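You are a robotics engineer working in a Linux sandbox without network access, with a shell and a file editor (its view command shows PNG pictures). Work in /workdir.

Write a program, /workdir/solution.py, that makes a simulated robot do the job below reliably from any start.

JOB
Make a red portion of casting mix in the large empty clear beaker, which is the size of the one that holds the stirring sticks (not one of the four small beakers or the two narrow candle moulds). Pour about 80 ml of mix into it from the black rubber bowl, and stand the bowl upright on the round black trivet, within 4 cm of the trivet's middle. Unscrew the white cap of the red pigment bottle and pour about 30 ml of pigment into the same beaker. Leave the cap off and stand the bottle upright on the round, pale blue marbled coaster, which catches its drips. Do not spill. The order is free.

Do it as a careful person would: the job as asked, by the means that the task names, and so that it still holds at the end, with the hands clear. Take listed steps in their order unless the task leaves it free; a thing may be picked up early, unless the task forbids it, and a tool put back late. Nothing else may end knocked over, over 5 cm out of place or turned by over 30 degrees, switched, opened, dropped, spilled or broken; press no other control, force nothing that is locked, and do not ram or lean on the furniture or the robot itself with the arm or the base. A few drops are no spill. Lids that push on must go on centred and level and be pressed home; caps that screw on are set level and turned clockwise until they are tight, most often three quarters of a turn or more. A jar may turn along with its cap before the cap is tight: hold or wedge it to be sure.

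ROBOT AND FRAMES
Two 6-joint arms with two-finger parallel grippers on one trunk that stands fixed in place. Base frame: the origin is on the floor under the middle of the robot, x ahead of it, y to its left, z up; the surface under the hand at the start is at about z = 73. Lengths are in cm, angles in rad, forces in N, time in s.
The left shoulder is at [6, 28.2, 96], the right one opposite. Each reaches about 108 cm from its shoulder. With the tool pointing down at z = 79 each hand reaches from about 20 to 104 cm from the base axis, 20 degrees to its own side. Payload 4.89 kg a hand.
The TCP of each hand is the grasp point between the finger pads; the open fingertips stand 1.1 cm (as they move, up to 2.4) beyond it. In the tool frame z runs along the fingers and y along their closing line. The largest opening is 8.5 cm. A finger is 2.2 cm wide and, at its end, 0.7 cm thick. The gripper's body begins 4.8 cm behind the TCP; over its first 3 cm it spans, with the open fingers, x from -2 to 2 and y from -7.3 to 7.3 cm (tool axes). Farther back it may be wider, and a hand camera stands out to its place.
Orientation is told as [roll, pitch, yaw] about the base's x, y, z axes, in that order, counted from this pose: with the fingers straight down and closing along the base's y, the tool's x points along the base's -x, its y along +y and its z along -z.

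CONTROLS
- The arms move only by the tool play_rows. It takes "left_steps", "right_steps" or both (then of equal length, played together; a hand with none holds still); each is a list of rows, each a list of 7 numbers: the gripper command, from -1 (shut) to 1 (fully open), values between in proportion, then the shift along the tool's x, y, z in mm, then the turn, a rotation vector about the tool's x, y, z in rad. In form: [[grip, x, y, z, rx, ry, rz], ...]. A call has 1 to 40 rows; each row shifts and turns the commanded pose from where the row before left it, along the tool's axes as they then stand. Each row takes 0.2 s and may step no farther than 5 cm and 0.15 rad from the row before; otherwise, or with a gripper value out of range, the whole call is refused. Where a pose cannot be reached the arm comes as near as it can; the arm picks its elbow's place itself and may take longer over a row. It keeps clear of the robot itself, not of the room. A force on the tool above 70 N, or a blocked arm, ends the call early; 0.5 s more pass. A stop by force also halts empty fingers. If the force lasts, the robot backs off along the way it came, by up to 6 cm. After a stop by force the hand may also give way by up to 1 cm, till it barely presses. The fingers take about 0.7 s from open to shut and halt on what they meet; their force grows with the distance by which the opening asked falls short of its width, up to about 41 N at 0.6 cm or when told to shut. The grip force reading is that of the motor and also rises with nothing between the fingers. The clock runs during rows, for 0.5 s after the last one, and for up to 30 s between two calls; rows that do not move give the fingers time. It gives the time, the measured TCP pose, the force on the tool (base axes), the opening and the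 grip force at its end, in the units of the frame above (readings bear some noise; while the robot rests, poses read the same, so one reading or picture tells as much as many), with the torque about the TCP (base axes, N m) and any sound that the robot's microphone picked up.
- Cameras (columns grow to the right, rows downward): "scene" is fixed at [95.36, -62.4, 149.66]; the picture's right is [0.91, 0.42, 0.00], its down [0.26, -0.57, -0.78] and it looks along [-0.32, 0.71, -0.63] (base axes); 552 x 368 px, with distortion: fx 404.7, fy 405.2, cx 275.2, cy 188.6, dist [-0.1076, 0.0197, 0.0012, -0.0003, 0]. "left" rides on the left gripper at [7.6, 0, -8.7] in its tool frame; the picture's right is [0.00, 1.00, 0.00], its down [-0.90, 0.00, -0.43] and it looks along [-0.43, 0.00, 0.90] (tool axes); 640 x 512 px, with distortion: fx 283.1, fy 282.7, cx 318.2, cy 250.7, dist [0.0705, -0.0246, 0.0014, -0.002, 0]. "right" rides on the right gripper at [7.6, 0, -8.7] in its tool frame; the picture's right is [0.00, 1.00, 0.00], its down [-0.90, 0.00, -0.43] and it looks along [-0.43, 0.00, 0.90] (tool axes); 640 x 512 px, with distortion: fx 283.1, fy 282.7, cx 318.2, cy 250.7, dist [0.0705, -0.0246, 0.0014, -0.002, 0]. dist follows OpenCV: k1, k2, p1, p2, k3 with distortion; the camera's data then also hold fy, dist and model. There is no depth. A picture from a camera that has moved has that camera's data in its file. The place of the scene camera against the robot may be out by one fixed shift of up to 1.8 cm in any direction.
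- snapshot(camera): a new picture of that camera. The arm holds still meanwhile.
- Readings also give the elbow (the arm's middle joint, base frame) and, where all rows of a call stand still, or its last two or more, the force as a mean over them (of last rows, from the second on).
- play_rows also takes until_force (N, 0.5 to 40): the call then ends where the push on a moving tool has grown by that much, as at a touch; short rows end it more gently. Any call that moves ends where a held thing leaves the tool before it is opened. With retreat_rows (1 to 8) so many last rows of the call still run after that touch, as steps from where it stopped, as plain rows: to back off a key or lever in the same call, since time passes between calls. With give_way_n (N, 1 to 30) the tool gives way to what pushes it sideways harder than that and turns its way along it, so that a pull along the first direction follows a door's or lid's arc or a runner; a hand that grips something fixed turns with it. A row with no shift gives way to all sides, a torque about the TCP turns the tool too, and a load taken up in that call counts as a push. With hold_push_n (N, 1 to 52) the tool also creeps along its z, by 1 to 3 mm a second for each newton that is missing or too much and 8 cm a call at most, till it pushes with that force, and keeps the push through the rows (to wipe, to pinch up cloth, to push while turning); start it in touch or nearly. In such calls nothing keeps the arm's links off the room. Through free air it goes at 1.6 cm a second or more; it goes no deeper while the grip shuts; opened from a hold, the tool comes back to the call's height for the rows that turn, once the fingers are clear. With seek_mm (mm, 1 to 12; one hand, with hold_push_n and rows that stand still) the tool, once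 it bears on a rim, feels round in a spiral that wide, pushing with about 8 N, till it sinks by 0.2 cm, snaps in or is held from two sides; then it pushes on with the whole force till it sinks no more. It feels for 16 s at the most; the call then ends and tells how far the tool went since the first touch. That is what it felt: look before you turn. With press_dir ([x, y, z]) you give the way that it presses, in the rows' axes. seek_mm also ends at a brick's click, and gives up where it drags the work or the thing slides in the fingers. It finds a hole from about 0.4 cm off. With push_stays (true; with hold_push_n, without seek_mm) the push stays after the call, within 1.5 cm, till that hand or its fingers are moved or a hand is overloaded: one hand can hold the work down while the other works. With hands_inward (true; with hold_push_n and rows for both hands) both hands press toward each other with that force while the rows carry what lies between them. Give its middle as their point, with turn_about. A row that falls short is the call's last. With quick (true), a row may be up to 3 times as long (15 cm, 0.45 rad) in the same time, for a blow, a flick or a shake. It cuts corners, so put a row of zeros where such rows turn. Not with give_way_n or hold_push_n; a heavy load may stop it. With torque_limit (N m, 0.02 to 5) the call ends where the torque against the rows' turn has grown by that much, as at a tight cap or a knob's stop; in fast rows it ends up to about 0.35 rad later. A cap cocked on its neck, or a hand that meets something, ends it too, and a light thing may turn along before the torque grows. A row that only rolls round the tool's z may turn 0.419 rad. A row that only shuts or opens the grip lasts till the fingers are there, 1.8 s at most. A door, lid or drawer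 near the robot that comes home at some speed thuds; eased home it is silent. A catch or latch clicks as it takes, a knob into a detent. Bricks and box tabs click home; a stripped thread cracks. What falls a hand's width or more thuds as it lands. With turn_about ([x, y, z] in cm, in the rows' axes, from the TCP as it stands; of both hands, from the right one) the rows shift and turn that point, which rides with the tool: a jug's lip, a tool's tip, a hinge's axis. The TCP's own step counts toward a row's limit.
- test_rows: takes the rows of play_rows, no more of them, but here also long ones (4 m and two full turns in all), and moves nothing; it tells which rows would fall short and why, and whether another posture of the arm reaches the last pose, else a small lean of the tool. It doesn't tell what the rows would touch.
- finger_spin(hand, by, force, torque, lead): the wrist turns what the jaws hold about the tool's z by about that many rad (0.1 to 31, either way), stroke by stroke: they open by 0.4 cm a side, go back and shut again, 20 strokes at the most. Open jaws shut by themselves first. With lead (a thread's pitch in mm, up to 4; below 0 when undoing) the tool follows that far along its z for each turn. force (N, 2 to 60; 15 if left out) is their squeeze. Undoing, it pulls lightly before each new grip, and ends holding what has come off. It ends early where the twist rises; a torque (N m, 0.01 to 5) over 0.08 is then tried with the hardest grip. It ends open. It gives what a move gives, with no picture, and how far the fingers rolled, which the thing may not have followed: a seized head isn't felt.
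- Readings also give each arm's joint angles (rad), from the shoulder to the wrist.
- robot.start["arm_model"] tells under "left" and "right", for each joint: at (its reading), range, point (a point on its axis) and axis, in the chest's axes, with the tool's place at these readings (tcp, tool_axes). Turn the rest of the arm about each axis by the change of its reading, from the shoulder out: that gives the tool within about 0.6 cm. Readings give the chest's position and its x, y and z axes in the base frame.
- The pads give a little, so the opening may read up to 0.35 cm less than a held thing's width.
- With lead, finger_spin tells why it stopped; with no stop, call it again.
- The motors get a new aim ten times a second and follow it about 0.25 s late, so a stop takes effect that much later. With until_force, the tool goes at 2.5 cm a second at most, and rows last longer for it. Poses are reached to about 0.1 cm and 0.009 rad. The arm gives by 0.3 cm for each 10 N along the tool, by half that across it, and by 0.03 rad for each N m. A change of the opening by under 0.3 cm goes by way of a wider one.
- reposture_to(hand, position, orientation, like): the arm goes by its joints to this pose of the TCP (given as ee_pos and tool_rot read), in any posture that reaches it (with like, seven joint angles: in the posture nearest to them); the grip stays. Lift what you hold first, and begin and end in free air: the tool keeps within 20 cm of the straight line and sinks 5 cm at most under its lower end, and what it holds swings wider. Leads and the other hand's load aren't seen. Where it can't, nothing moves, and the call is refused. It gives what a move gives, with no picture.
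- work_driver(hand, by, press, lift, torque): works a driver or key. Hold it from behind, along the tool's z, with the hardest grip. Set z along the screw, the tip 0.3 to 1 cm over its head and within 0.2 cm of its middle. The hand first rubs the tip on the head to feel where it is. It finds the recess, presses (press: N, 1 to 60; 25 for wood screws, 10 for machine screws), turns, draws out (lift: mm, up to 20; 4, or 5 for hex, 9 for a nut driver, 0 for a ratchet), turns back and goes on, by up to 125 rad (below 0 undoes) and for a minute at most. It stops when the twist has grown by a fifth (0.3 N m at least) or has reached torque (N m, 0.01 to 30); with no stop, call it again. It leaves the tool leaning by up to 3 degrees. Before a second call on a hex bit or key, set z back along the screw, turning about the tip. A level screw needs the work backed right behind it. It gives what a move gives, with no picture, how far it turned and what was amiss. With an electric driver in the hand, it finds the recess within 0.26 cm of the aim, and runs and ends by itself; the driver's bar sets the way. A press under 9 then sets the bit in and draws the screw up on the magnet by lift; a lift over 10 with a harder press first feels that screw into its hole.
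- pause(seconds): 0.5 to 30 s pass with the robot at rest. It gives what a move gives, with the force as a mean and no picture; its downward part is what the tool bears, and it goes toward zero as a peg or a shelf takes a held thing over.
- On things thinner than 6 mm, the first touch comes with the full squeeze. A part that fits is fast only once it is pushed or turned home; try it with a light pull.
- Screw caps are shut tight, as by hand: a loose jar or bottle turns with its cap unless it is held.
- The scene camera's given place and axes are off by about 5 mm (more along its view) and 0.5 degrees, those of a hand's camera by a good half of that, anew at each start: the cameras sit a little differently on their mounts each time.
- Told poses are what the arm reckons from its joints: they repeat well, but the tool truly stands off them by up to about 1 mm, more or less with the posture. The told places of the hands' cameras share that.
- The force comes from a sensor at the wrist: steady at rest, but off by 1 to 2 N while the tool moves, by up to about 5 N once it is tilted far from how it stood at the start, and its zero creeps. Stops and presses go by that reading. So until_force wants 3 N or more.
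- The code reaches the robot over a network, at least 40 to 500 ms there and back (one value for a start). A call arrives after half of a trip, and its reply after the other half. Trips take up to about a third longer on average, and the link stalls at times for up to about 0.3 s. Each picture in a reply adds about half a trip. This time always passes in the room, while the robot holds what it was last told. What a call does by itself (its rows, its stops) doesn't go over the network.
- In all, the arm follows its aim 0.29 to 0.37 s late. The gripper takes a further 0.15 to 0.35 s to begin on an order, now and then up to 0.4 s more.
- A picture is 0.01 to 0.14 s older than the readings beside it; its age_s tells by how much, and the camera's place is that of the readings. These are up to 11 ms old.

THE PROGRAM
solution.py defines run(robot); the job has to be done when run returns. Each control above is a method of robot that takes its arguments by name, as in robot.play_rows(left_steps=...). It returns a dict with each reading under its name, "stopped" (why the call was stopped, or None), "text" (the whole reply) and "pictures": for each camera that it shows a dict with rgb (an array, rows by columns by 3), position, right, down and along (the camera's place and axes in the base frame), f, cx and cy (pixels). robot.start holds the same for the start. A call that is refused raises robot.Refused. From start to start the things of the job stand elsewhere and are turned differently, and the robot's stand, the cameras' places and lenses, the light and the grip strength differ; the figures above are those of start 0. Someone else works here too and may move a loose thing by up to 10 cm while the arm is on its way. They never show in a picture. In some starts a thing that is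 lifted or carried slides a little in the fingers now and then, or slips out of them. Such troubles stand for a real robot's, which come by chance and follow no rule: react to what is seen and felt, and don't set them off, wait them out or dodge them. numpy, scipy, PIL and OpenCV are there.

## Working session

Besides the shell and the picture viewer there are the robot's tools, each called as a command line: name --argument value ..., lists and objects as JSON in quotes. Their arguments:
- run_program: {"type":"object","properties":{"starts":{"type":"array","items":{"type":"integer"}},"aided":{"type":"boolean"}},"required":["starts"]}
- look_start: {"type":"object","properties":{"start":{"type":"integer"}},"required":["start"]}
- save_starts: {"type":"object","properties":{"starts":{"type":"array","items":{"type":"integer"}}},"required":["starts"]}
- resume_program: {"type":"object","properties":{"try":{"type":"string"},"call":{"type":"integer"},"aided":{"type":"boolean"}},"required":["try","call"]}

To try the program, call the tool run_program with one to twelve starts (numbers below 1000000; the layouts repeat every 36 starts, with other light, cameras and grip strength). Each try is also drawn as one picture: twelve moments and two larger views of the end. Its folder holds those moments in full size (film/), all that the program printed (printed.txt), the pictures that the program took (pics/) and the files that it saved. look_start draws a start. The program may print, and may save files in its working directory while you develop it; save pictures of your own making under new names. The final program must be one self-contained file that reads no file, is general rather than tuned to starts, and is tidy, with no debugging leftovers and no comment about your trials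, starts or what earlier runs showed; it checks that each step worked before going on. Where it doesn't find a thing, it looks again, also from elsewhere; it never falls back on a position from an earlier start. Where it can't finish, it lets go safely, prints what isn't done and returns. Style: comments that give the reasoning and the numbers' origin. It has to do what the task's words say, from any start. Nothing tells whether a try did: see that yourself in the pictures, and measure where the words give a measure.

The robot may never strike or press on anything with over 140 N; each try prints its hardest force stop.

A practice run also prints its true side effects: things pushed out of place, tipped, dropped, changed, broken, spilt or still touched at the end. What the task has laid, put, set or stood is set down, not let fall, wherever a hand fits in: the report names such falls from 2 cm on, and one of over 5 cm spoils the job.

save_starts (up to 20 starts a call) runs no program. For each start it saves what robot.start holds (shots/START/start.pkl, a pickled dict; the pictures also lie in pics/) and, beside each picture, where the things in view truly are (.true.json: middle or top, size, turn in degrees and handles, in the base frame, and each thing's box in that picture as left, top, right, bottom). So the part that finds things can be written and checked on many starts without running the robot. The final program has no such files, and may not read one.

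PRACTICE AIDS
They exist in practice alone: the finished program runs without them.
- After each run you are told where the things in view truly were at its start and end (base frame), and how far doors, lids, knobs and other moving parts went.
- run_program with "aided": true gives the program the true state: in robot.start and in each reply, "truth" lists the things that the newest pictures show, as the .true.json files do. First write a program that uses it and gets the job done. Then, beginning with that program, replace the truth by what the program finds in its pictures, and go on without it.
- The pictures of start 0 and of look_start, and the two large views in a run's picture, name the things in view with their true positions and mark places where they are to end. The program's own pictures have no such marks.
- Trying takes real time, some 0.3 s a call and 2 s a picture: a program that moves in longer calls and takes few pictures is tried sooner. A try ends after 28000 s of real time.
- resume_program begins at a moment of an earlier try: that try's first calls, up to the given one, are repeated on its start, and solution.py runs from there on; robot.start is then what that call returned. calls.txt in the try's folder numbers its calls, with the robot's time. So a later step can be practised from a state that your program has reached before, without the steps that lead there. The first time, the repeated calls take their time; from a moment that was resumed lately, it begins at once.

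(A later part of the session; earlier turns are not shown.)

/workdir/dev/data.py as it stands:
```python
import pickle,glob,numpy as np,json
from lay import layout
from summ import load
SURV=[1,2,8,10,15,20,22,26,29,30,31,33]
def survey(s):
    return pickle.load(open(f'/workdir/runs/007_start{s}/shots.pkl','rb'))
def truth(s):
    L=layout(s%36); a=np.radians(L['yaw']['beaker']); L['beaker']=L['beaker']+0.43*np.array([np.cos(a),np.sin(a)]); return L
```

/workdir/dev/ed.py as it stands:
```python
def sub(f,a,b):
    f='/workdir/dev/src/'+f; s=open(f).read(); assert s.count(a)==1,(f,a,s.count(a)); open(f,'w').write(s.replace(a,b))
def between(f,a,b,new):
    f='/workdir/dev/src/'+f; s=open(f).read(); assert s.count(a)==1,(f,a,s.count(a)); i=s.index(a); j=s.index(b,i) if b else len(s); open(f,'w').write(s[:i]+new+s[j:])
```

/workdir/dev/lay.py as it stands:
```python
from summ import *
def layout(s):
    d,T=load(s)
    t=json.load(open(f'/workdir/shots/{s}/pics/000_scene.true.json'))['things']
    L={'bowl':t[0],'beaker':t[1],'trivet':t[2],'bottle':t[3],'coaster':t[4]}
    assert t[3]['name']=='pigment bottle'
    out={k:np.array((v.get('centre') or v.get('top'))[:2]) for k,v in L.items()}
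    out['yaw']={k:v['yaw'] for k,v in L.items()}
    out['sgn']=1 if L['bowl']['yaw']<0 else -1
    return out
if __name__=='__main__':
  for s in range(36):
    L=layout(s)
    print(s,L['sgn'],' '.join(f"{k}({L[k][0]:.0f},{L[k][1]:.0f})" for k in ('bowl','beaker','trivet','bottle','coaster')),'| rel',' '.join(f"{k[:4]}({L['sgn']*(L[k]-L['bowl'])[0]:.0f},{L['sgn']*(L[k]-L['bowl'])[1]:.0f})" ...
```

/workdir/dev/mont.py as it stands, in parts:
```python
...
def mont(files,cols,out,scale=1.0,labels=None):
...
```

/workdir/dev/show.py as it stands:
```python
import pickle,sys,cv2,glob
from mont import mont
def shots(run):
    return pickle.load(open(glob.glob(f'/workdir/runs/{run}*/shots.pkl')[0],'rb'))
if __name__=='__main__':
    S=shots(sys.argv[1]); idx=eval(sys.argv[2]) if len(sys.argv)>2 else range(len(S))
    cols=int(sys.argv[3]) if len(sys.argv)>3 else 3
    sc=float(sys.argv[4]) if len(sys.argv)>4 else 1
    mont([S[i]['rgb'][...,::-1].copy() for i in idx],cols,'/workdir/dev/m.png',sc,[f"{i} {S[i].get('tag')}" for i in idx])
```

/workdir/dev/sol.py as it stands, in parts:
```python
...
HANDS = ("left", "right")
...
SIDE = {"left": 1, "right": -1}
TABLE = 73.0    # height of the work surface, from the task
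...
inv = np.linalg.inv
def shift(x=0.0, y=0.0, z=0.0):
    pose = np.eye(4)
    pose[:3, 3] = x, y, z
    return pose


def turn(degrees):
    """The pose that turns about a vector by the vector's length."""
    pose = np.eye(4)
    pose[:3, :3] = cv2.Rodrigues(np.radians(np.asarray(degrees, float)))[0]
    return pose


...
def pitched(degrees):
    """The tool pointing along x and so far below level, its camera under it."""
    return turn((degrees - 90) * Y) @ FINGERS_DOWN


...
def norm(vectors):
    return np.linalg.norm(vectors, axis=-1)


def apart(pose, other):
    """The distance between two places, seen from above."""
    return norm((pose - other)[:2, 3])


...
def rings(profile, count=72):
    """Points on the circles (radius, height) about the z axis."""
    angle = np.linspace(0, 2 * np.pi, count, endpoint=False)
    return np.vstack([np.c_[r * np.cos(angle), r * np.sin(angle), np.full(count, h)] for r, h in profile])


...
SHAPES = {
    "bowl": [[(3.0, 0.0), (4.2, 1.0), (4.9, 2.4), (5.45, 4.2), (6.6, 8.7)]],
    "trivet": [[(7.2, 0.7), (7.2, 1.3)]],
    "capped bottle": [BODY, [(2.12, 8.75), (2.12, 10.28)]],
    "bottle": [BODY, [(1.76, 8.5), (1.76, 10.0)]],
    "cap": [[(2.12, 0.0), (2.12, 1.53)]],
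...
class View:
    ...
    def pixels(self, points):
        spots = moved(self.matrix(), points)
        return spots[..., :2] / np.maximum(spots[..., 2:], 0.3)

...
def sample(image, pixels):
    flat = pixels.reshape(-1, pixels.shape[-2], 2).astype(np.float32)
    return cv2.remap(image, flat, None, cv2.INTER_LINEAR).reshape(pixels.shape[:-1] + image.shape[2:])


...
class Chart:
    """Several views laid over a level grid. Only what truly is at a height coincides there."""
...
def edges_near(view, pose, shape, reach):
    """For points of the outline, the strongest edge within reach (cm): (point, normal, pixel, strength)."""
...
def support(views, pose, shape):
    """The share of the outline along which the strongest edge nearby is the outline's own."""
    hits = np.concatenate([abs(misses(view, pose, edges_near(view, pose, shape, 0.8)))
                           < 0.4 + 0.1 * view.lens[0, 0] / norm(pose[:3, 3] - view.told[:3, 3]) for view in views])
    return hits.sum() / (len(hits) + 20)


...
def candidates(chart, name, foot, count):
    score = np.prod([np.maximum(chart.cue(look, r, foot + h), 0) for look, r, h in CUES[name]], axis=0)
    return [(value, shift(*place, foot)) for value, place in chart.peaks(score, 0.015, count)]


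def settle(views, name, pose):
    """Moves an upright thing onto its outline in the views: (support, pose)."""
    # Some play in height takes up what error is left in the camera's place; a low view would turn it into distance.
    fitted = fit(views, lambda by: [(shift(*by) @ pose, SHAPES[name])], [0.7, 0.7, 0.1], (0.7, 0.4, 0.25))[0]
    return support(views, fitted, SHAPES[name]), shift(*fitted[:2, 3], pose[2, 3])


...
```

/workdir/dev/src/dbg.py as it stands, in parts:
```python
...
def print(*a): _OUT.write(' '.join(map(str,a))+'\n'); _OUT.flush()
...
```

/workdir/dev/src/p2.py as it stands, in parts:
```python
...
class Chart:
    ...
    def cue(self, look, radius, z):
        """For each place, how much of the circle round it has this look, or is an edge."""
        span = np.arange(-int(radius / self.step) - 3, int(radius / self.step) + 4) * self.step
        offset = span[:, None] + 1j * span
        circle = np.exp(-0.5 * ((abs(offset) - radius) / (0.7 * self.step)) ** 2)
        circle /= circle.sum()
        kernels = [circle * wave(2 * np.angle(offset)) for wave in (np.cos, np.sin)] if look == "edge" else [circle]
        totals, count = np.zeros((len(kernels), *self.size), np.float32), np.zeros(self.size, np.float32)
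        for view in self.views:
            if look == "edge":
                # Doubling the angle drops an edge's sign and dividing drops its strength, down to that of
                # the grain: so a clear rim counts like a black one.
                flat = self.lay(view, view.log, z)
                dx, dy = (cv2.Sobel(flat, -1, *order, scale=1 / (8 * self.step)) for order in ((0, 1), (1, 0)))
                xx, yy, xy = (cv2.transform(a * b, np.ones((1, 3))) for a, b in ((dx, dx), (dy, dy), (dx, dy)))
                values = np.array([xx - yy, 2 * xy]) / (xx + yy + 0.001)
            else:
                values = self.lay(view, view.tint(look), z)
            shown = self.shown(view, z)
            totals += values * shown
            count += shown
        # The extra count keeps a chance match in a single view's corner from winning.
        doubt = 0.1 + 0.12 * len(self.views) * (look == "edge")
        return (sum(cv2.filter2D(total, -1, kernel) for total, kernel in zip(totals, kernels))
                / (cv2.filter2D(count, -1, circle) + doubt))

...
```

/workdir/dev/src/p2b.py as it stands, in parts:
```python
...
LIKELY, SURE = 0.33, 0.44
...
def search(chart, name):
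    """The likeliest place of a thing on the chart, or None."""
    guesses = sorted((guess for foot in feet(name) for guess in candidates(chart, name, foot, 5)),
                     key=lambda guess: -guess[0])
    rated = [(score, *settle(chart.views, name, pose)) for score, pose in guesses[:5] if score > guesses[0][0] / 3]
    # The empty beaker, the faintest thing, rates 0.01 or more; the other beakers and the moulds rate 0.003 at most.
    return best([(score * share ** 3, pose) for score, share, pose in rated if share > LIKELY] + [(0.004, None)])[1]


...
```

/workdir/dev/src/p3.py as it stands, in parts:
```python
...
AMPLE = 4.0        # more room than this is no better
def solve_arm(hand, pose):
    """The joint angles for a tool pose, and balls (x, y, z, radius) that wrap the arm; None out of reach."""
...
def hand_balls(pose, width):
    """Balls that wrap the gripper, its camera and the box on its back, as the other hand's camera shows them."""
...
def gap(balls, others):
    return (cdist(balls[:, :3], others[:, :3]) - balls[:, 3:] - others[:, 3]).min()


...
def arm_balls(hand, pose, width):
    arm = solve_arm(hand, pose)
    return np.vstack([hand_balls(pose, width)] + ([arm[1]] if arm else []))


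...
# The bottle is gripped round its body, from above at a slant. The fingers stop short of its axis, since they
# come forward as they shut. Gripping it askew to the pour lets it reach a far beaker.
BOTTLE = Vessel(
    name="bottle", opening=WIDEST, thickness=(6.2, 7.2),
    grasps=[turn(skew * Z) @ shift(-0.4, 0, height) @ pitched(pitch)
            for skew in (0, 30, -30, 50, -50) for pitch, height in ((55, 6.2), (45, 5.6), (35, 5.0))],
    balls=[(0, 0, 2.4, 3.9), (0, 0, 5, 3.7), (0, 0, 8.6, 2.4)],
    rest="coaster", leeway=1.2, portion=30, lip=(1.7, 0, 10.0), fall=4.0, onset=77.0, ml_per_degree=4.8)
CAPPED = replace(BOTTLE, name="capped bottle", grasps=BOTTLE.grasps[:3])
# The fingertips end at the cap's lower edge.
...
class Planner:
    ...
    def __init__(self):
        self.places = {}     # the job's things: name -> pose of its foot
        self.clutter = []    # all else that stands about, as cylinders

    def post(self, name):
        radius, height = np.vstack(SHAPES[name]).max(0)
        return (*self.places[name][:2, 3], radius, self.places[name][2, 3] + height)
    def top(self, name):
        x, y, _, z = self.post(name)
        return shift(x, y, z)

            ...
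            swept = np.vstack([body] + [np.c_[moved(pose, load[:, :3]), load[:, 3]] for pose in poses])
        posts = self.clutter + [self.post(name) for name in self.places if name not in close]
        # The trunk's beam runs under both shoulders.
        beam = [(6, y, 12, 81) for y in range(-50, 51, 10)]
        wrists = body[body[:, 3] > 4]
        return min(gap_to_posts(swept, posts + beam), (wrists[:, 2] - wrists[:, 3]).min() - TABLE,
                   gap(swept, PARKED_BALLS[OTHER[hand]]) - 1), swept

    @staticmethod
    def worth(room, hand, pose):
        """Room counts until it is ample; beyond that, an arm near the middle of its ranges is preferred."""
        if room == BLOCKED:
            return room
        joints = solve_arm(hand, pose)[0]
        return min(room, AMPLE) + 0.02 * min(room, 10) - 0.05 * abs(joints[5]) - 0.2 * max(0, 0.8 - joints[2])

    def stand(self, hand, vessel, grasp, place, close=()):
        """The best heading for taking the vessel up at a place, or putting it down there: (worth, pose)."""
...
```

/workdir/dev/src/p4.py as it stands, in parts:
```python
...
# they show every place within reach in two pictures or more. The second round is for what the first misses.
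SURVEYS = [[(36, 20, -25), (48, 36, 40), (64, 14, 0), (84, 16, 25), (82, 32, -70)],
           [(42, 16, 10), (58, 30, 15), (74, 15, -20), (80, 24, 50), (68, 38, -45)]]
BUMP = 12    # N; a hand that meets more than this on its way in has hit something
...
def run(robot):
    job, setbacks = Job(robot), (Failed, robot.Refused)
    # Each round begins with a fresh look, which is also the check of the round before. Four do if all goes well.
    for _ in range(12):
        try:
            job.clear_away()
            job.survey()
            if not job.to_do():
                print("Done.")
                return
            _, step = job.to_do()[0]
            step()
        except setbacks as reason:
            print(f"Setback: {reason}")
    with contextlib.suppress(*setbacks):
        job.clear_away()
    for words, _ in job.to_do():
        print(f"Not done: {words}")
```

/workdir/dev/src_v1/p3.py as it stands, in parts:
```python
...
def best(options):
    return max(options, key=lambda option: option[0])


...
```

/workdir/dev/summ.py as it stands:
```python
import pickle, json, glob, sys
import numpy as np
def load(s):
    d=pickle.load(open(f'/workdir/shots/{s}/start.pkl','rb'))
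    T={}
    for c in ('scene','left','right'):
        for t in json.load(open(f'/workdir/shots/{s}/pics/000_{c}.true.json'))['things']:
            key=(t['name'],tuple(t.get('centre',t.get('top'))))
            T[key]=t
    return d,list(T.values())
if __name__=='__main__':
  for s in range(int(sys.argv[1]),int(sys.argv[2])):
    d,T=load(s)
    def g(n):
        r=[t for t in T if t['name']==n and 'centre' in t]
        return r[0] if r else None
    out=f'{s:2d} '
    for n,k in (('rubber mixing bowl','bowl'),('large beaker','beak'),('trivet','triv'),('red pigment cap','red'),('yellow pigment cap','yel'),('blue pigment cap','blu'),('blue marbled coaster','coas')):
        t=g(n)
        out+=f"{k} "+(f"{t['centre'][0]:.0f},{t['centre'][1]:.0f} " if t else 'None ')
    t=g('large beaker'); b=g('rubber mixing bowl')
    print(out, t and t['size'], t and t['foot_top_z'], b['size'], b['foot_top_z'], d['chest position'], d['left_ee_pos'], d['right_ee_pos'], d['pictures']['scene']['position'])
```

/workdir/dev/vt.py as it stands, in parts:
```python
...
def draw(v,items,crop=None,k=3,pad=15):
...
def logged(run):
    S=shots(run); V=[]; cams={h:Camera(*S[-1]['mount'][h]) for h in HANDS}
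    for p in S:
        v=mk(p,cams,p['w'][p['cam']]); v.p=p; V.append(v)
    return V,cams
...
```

```bash
cd /workdir/dev; export OMP_NUM_THREADS=1; cat > t33.py <<'EOF'
from vt import *
ims=[]
for r in sys.argv[1:]:
    V,cams=logged(r); vs=V[:10]; ch=Chart(vs,(12,-75),(122,75),0.3); last=V[-1].p['places']['beaker']
    rated=[(sc,*settle(vs,'beaker',p)) for sc,p in candidates(ch,'beaker',TABLE,5)]
    print(r,[(round(float(a),3),round(float(b),2),p[:2,3].round().tolist()) for a,b,p in rated])
    t=[p for a,b,p in rated if apart(p,last)<1.5][0]; f=max([x for x in rated if apart(x[2],last)>1.5],key=lambda x:x[0]*x[1]**3)[2]
    for p in (t,f):
        o=sorted(vs,key=lambda v:-len(edges_near(v,p,SHAPES['beaker'],.8)))[:3]
        print([round(support([v],p,SHAPES['beaker']),2) for v in o])
        ims+=[draw(v,[(p,SHAPES['beaker'])],crop=230) for v in o]
mont(ims,6,'m.png')
EOF
cat mont.py; python3 t33.py 014_start140 014_start125 014_start108 014_start110
```

```text
import cv2, numpy as np, sys
def mont(files,cols,out,scale=1.0,labels=None):
    ims=[cv2.imread(f) if isinstance(f,str) else f for f in files]
    ims=[cv2.resize(i,None,fx=scale,fy=scale,interpolation=cv2.INTER_AREA if scale<1 else cv2.INTER_CUBIC) for i in ims]
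    h=max(i.shape[0] for i in ims); w=max(i.shape[1] for i in ims)
    rows=(len(ims)+cols-1)//cols
    M=np.zeros((rows*h,cols*w,3),np.uint8)
    for k,i in enumerate(ims):
        i=i.copy()
        if labels: cv2.putText(i,str(labels[k]),(4,18),0,0.6,(0,255,255),2)
        M[k//cols*h:k//cols*h+i.shape[0],k%cols*w:k%cols*w+i.shape[1]]=i
    cv2.imwrite(out,M)
if __name__=='__main__':
    for a in (0,12,24):
        mont([f'/workdir/shots/{s}/pics/000_scene.png' for s in range(a,a+12)],3,f'/workdir/dev/m{a}.png',1.0,list(range(a,a+12)))
014_start140 [(0.067, 0.21, [72.0, -47.0]), (0.054, 0.41, [40.0, 2.0]), (0.052, 0.19, [60.0, -45.0]), (0.032, 0.18, [72.0, 1.0]), (0.026, 0.2, [88.0, 7.0])]
[np.float64(0.31), np.float64(0.38), np.float64(0.32)]
[np.float64(0.1), np.float64(0.12), np.float64(0.3)]
014_start125 [(0.131, 0.61, [89.0, -21.0]), (0.054, 0.16, [58.0, 47.0]), (0.043, 0.18, [70.0, 45.0]), (0.037, 0.21, [32.0, -14.0]), (0.032, 0.49, [64.0, -63.0])]
[np.float64(0.7), np.float64(0.65), np.float64(0.64)]
[np.float64(0.44), np.float64(0.0), np.float64(0.0)]
014_start108 [(0.099, 0.42, [46.0, 10.0]), (0.046, 0.31, [82.0, -57.0]), (0.045, 0.16, [81.0, -9.0]), (0.044, 0.36, [70.0, -55.0]), (0.035, 0.36, [65.0, 54.0])]
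[np.float64(0.26), np.float64(0.28), np.float64(0.18)]
[np.float64(0.36), np.float64(0.25), np.float64(0.36)]
014_start110 [(0.074, 0.29, [66.0, -52.0]), (0.049, 0.56, [29.0, 2.0]), (0.037, 0.25, [55.0, -49.0]), (0.03, 0.22, [66.0, -4.0]), (0.024, 0.31, [90.0, 57.0])]
[np.float64(0.49), np.float64(0.48), np.float64(0.0)]
[np.float64(0.28), np.float64(0.27), np.float64(0.25)]
```

View /workdir/dev/m.png

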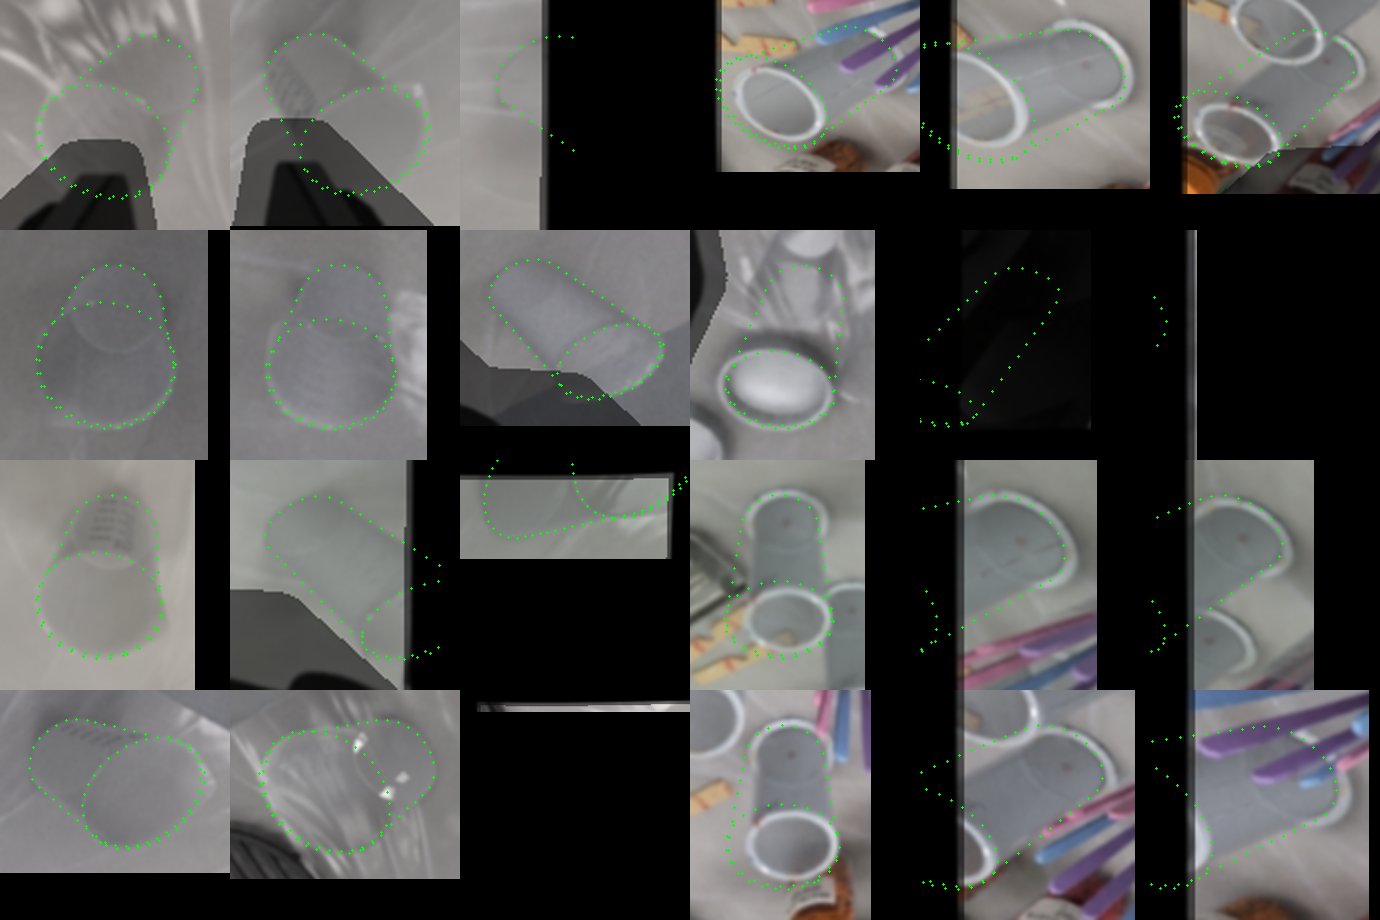

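```bash
cd /workdir/dev; ls ../runs | tail -5; grep -n "elbow + 1.3" src/p3.py; cat data.py | head -30
```

```text
014_start134
014_start140
015_start131
016_start0
016_start1
38:    links = [(0 * step, step, 6.5, 3), (step, elbow + step, 6, 7), (0.9 * elbow + step, elbow + 1.3 * step, 8.5, 2),
import pickle,glob,numpy as np,json
from lay import layout
from summ import load
SURV=[1,2,8,10,15,20,22,26,29,30,31,33]
def survey(s):
    return pickle.load(open(f'/workdir/runs/007_start{s}/shots.pkl','rb'))
def truth(s):
    L=layout(s%36); a=np.radians(L['yaw']['beaker']); L['beaker']=L['beaker']+0.43*np.array([np.cos(a),np.sin(a)]); return L
```

```bash
cd /workdir/dev; export OMP_NUM_THREADS=1; cat > t34.py <<'EOF'
from vt import *
V,cams=logged('014_start140'); v=V[0]; C=inv(v.p['TL'])@v.told
P=np.array([[truth(s)[n] for n in ('beaker','bottle','coaster','trivet','bowl')] for s in range(36)]); print(P.min(0).round().tolist(),P.max(0).round().tolist())
xs,ys=np.arange(20,116,5),np.arange(0,66,5); pts=rings([(3.1,0),(3.7,9.7)],12)
G=np.array([[pts+[x,y,TABLE] for x in xs] for y in ys])
def cover(stop):
    x,y,hd=stop; n=0
    for h,s in SIDE.items():
        v.told=shift(x,y*s,105)@turn(hd*s*Z)@pitched(90)@C
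        n=n+(sample(v.shown,v.pixels(G)).mean(-1)*(norm(G.mean(-2)-v.told[:3,3])<62))**2
    return n
def show(stops):
    print(stops); print('   ',*['%3d'%x for x in xs])
    for y,row in zip(ys,sum(map(cover,stops))): print('%3d'%y,*['%3.0f'%c for c in row])
if __name__=='__main__':
    A=[(36, 20, -25), (48, 36, 40), (64, 14, 0), (84, 16, 25), (82, 32, -70)]; B=[(42, 16, 10), (58, 30, 15), (74, 15, -20), (80, 24, 50), (68, 38, -45)]
    show(A); show(B)
EOF
python3 t34.py
```

```text
[[29.0, -22.0], [49.0, -28.0], [30.0, -22.0], [32.0, -49.0], [58.0, -10.0]] [[96.0, 30.0], [90.0, 22.0], [105.0, 34.0], [92.0, 24.0], [92.0, 10.0]]
[(36, 20, -25), (48, 36, 40), (64, 14, 0), (84, 16, 25), (82, 32, -70)]
     20  25  30  35  40  45  50  55  60  65  70  75  80  85  90  95 100 105 110 115
  0   2   2   2   2   1   1   4   6   5   4   3   3   4   5   5   5   5   3   2   0
  5   2   2   2   2   1   1   3   5   5   4   3   3   5   5   5   5   4   3   1   1
 10   2   2   2   2   2   1   3   5   5   5   4   4   5   5   4   4   3   2   1   1
 15   1   2   2   2   2   2   3   5   5   5   5   5   5   5   4   4   3   2   1   1
 20   1   1   2   2   2   2   3   4   4   5   5   5   5   5   4   3   2   2   1   1
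 25   0   1   1   2   2   2   3   3   3   4   4   4   4   4   3   3   2   2   2   2
 30   0   1   1   2   2   2   3   3   3   4   4   3   3   2   2   2   2   2   2   2
 35   0   0   2   2   2   2   3   4   4   4   3   3   2   2   2   1   2   2   2   2
 40   0   1   2   2   2   2   3   3   4   4   4   4   3   2   1   1   1   2   2   1
 45   0   1   1   2   2   2   2   3   3   3   4   4   4   3   2   1   1   1   1   1
 50   1   1   1   2   2   2   2   2   2   2   3   2   3   3   2   1   1   1   1   0
 55   0   1   1   1   1   1   1   1   1   1   2   2   2   2   1   0   0   0   0   0
 60   0   1   1   1   1   1   0   0   1   1   1   1   1   1   1   0   0   0   0   0
 65   0   0   1   1   1   0   0   0   0   1   1   0   0   0   0   0   0   0   0   0
[(42, 16, 10), (58, 30, 15), (74, 15, -20), (80, 24, 50), (68, 38, -45)]
     20  25  30  35  40  45  50  55  60  65  70  75  80  85  90  95 100 105 110 115
  0   0   0   1   2   2   3   4   6   5   3   4   4   4   5   5   3   3   3   1   0
  5   0   0   1   2   2   2   4   6   6   4   4   4   5   4   3   4   3   2   1   1
 10   0   0   1   2   2   3   4   5   6   5   5   5   5   3   3   3   3   3   2   1
 15   0   0   1   1   2   3   4   4   5   6   6   6   5   3   3   3   3   2   2   2
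 20   0   0   1   1   2   2   3   4   5   6   6   6   5   3   3   3   2   1   1   1
 25   0   0   1   1   2   3   3   4   4   6   6   6   5   4   4   3   2   0   0   0
 30   0   1   1   1   2   3   3   4   4   5   5   5   5   4   4   3   1   0   0   0
 35   0   1   1   1   2   3   3   3   3   4   5   5   4   4   3   3   2   1   0   0
 40   0   1   1   1   2   2   3   3   3   3   4   4   4   4   3   3   2   2   1   1
 45   0   0   1   1   2   2   2   3   3   3   3   3   3   3   3   3   3   3   1   1
 50   0   0   0   1   2   2   2   3   3   3   2   2   2   3   3   3   2   2   1   0
 55   0   0   0   0   1   1   2   2   3   3   2   1   1   1   3   2   2   1   1   0
 60   0   0   0   0   0   1   1   2   2   2   2   1   1   1   1   1   1   0   0   0
 65   0   0   0   0   0   0   0   1   2   2   1   1   1   1   1   0   0   0   0   0
```

```bash
cd /workdir/dev; export OMP_NUM_THREADS=1; cat > t35.py <<'EOF'
from t34 import *
def poses(st): return {h:shift(st[0],st[1]*s,105)@turn(st[2]*s*Z)@pitched(90) for h,s in SIDE.items()}
def ok(T):
    if any(solve_arm(h,T[h]) is None for h in HANDS): return -9
    a=solve_arm('left',T['left'])[1]
    return min(gap(*[arm_balls(h,T[h],8.5) for h in HANDS]),gap(hand_balls(T['left'],8.5),a[:-8]))
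C_={st:cover(st) for st in itertools.product(range(28,90,3),(14,17,20,24,30,36),range(-75,76,15)) if ok(poses(st))>6}
W=(xs>=20)*(xs<=105)*np.where(ys<=35,1,.15*(ys<=55))[:,None]
def cost(n): return (W/(n+.5)**2).sum()
A=[(36, 20, -25), (48, 36, 40), (64, 14, 0), (84, 16, 25), (82, 32, -70)]
base=sum(map(cover,A)); S=[]
for k in range(2): S.append(min(C_,key=lambda st:cost(base+sum(C_[s] for s in S)+C_[st])))
for it in range(3):
    for k in range(2): S[k]=min(C_,key=lambda st:cost(base+C_[S[1-k]]+C_[st]))
show(A+S); print([ok(poses(s)) for s in A+S])
EOF
python3 t35.py
```

```text
[[29.0, -22.0], [49.0, -28.0], [30.0, -22.0], [32.0, -49.0], [58.0, -10.0]] [[96.0, 30.0], [90.0, 22.0], [105.0, 34.0], [92.0, 24.0], [92.0, 10.0]]
[(36, 20, -25), (48, 36, 40), (64, 14, 0), (84, 16, 25), (82, 32, -70), (31, 24, 0), (49, 36, -75)]
     20  25  30  35  40  45  50  55  60  65  70  75  80  85  90  95 100 105 110 115
  0   4   4   4   4   4   4   5   7   6   5   4   3   4   5   5   5   5   3   2   0
  5   4   4   4   4   4   4   5   7   7   5   4   4   5   5   5   5   4   3   1   1
 10   4   4   4   4   4   4   6   7   7   6   5   4   5   5   4   4   3   2   1   1
 15   3   4   4   4   4   4   6   7   7   7   6   5   5   5   4   4   3   2   1   1
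 20   3   3   4   4   4   5   5   6   6   6   6   5   5   5   4   3   2   2   1   1
 25   2   3   3   4   4   4   5   5   5   5   5   5   5   5   4   3   2   2   2   2
 30   2   3   3   4   4   4   5   5   5   5   5   4   4   3   3   3   2   2   2   2
 35   2   2   4   4   4   4   5   5   6   6   5   4   3   3   2   2   2   2   2   2
 40   2   3   4   4   4   3   4   4   5   6   6   5   4   3   2   1   1   2   2   1
 45   2   2   3   4   4   4   3   4   4   4   5   5   4   4   2   1   1   1   1   1
 50   1   2   2   3   3   3   3   3   3   3   4   3   4   3   2   1   1   1   1   0
 55   1   1   2   2   2   2   2   1   2   2   2   2   2   2   1   0   0   0   0   0
 60   0   1   1   2   2   2   1   1   1   1   1   1   1   1   1   0   0   0   0   0
 65   0   0   1   1   1   1   1   0   0   1   1   0   0   0   0   0   0   0   0   0
[np.float64(8.332554500127003), np.float64(8.332554500127003), np.float64(8.332554500127006), np.float64(8.332554500127003), np.float64(8.33255450012701), np.float64(8.332554500127003), np.float64(8.332554500127003)]
```

```bash
cd /workdir/dev; cat > e.py <<'EOF'
from ed import *
sub('p4.py','''SURVEYS = [[(36, 20, -25), (48, 36, 40), (64, 14, 0), (84, 16, 25), (82, 32, -70)],
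''','''SURVEYS = [[(49, 36, -75), (36, 20, -25), (31, 24, 0), (48, 36, 40), (64, 14, 0), (84, 16, 25), (82, 32, -70)],
''')
sub('p2.py','doubt = 0.1 + 0.12 * len(self.views) * (look == "edge")','doubt = 0.1 + 0.12 * min(len(self.views), 10) * (look == "edge")')
sub('p2b.py','''    # The empty beaker, the faintest thing, rates 0.01 or more; the other beakers and the moulds rate 0.003 at most.
    return best([(score * share ** 3, pose) for score, share, pose in rated if share > LIKELY] + [(0.004, None)])[1]
''','''    # A match far to one side, where only one hand reaches, is the less likely. So rated, the empty beaker,
    # the faintest thing, comes to about 0.01, and the other beakers and the moulds to 0.002 at most.
    return best([(score * share ** 3 / (1 + (pose[1, 3] / 50) ** 4), pose)
                 for score, share, pose in rated if share > LIKELY] + [(0.004, None)])[1]
''')
sub('p3.py','''        self.clutter = []    # all else that stands about, as cylinders
''','''        self.clutter = []    # all else that stands about, as cylinders
        self.chance = 0.0    # the share of a choice left to the dice, so that a plan that fails is not kept to
        self.dice = np.random.default_rng(0)
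''')
sub('p3.py','''    @staticmethod
    def worth(room, hand, pose):''','''    def worth(self, room, hand, pose):''')
sub('p3.py','''        return min(room, AMPLE) + 0.02 * min(room, 10) - 0.05 * abs(joints[5]) - 0.2 * max(0, 0.8 - joints[2])
''','''        return (min(room, AMPLE) - self.chance * self.dice.random() * np.clip(room, 0, AMPLE)
                + 0.02 * min(room, 10) - 0.05 * abs(joints[5]) - 0.2 * max(0, 0.8 - joints[2]))
''')
sub('p4.py','''            print(f"Setback: {reason}")
''','''            print(f"Setback: {reason}")
            job.planner.chance += 0.06
''')
sub('p3.py','''# come forward as they shut. Gripping it askew to the pour lets it reach a far beaker.''','''# come forward as they shut, and go as low as leaves the palm 0.5 cm off its top. Gripping it askew to the pour
# lets it reach a far beaker.''')
sub('p3.py','((55, 6.2), (45, 5.6), (35, 5.0))','((55, 5.8), (45, 5.2), (35, 4.8))')
sub('p3.py','grasps=BOTTLE.grasps[:3])','grasps=[shift(z=0.4) @ grasp for grasp in BOTTLE.grasps[:3]])')
EOF
python3 e.py && ./build.sh; export OMP_NUM_THREADS=1; (python3 ks.py "range(0,36)" > ks1.txt 2>&1 & python3 mc.py 0 36 > ks2.txt 2>&1; wait); cat ks1.txt; echo; cat ks2.txt | head -30
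```

```text
(no output)
```

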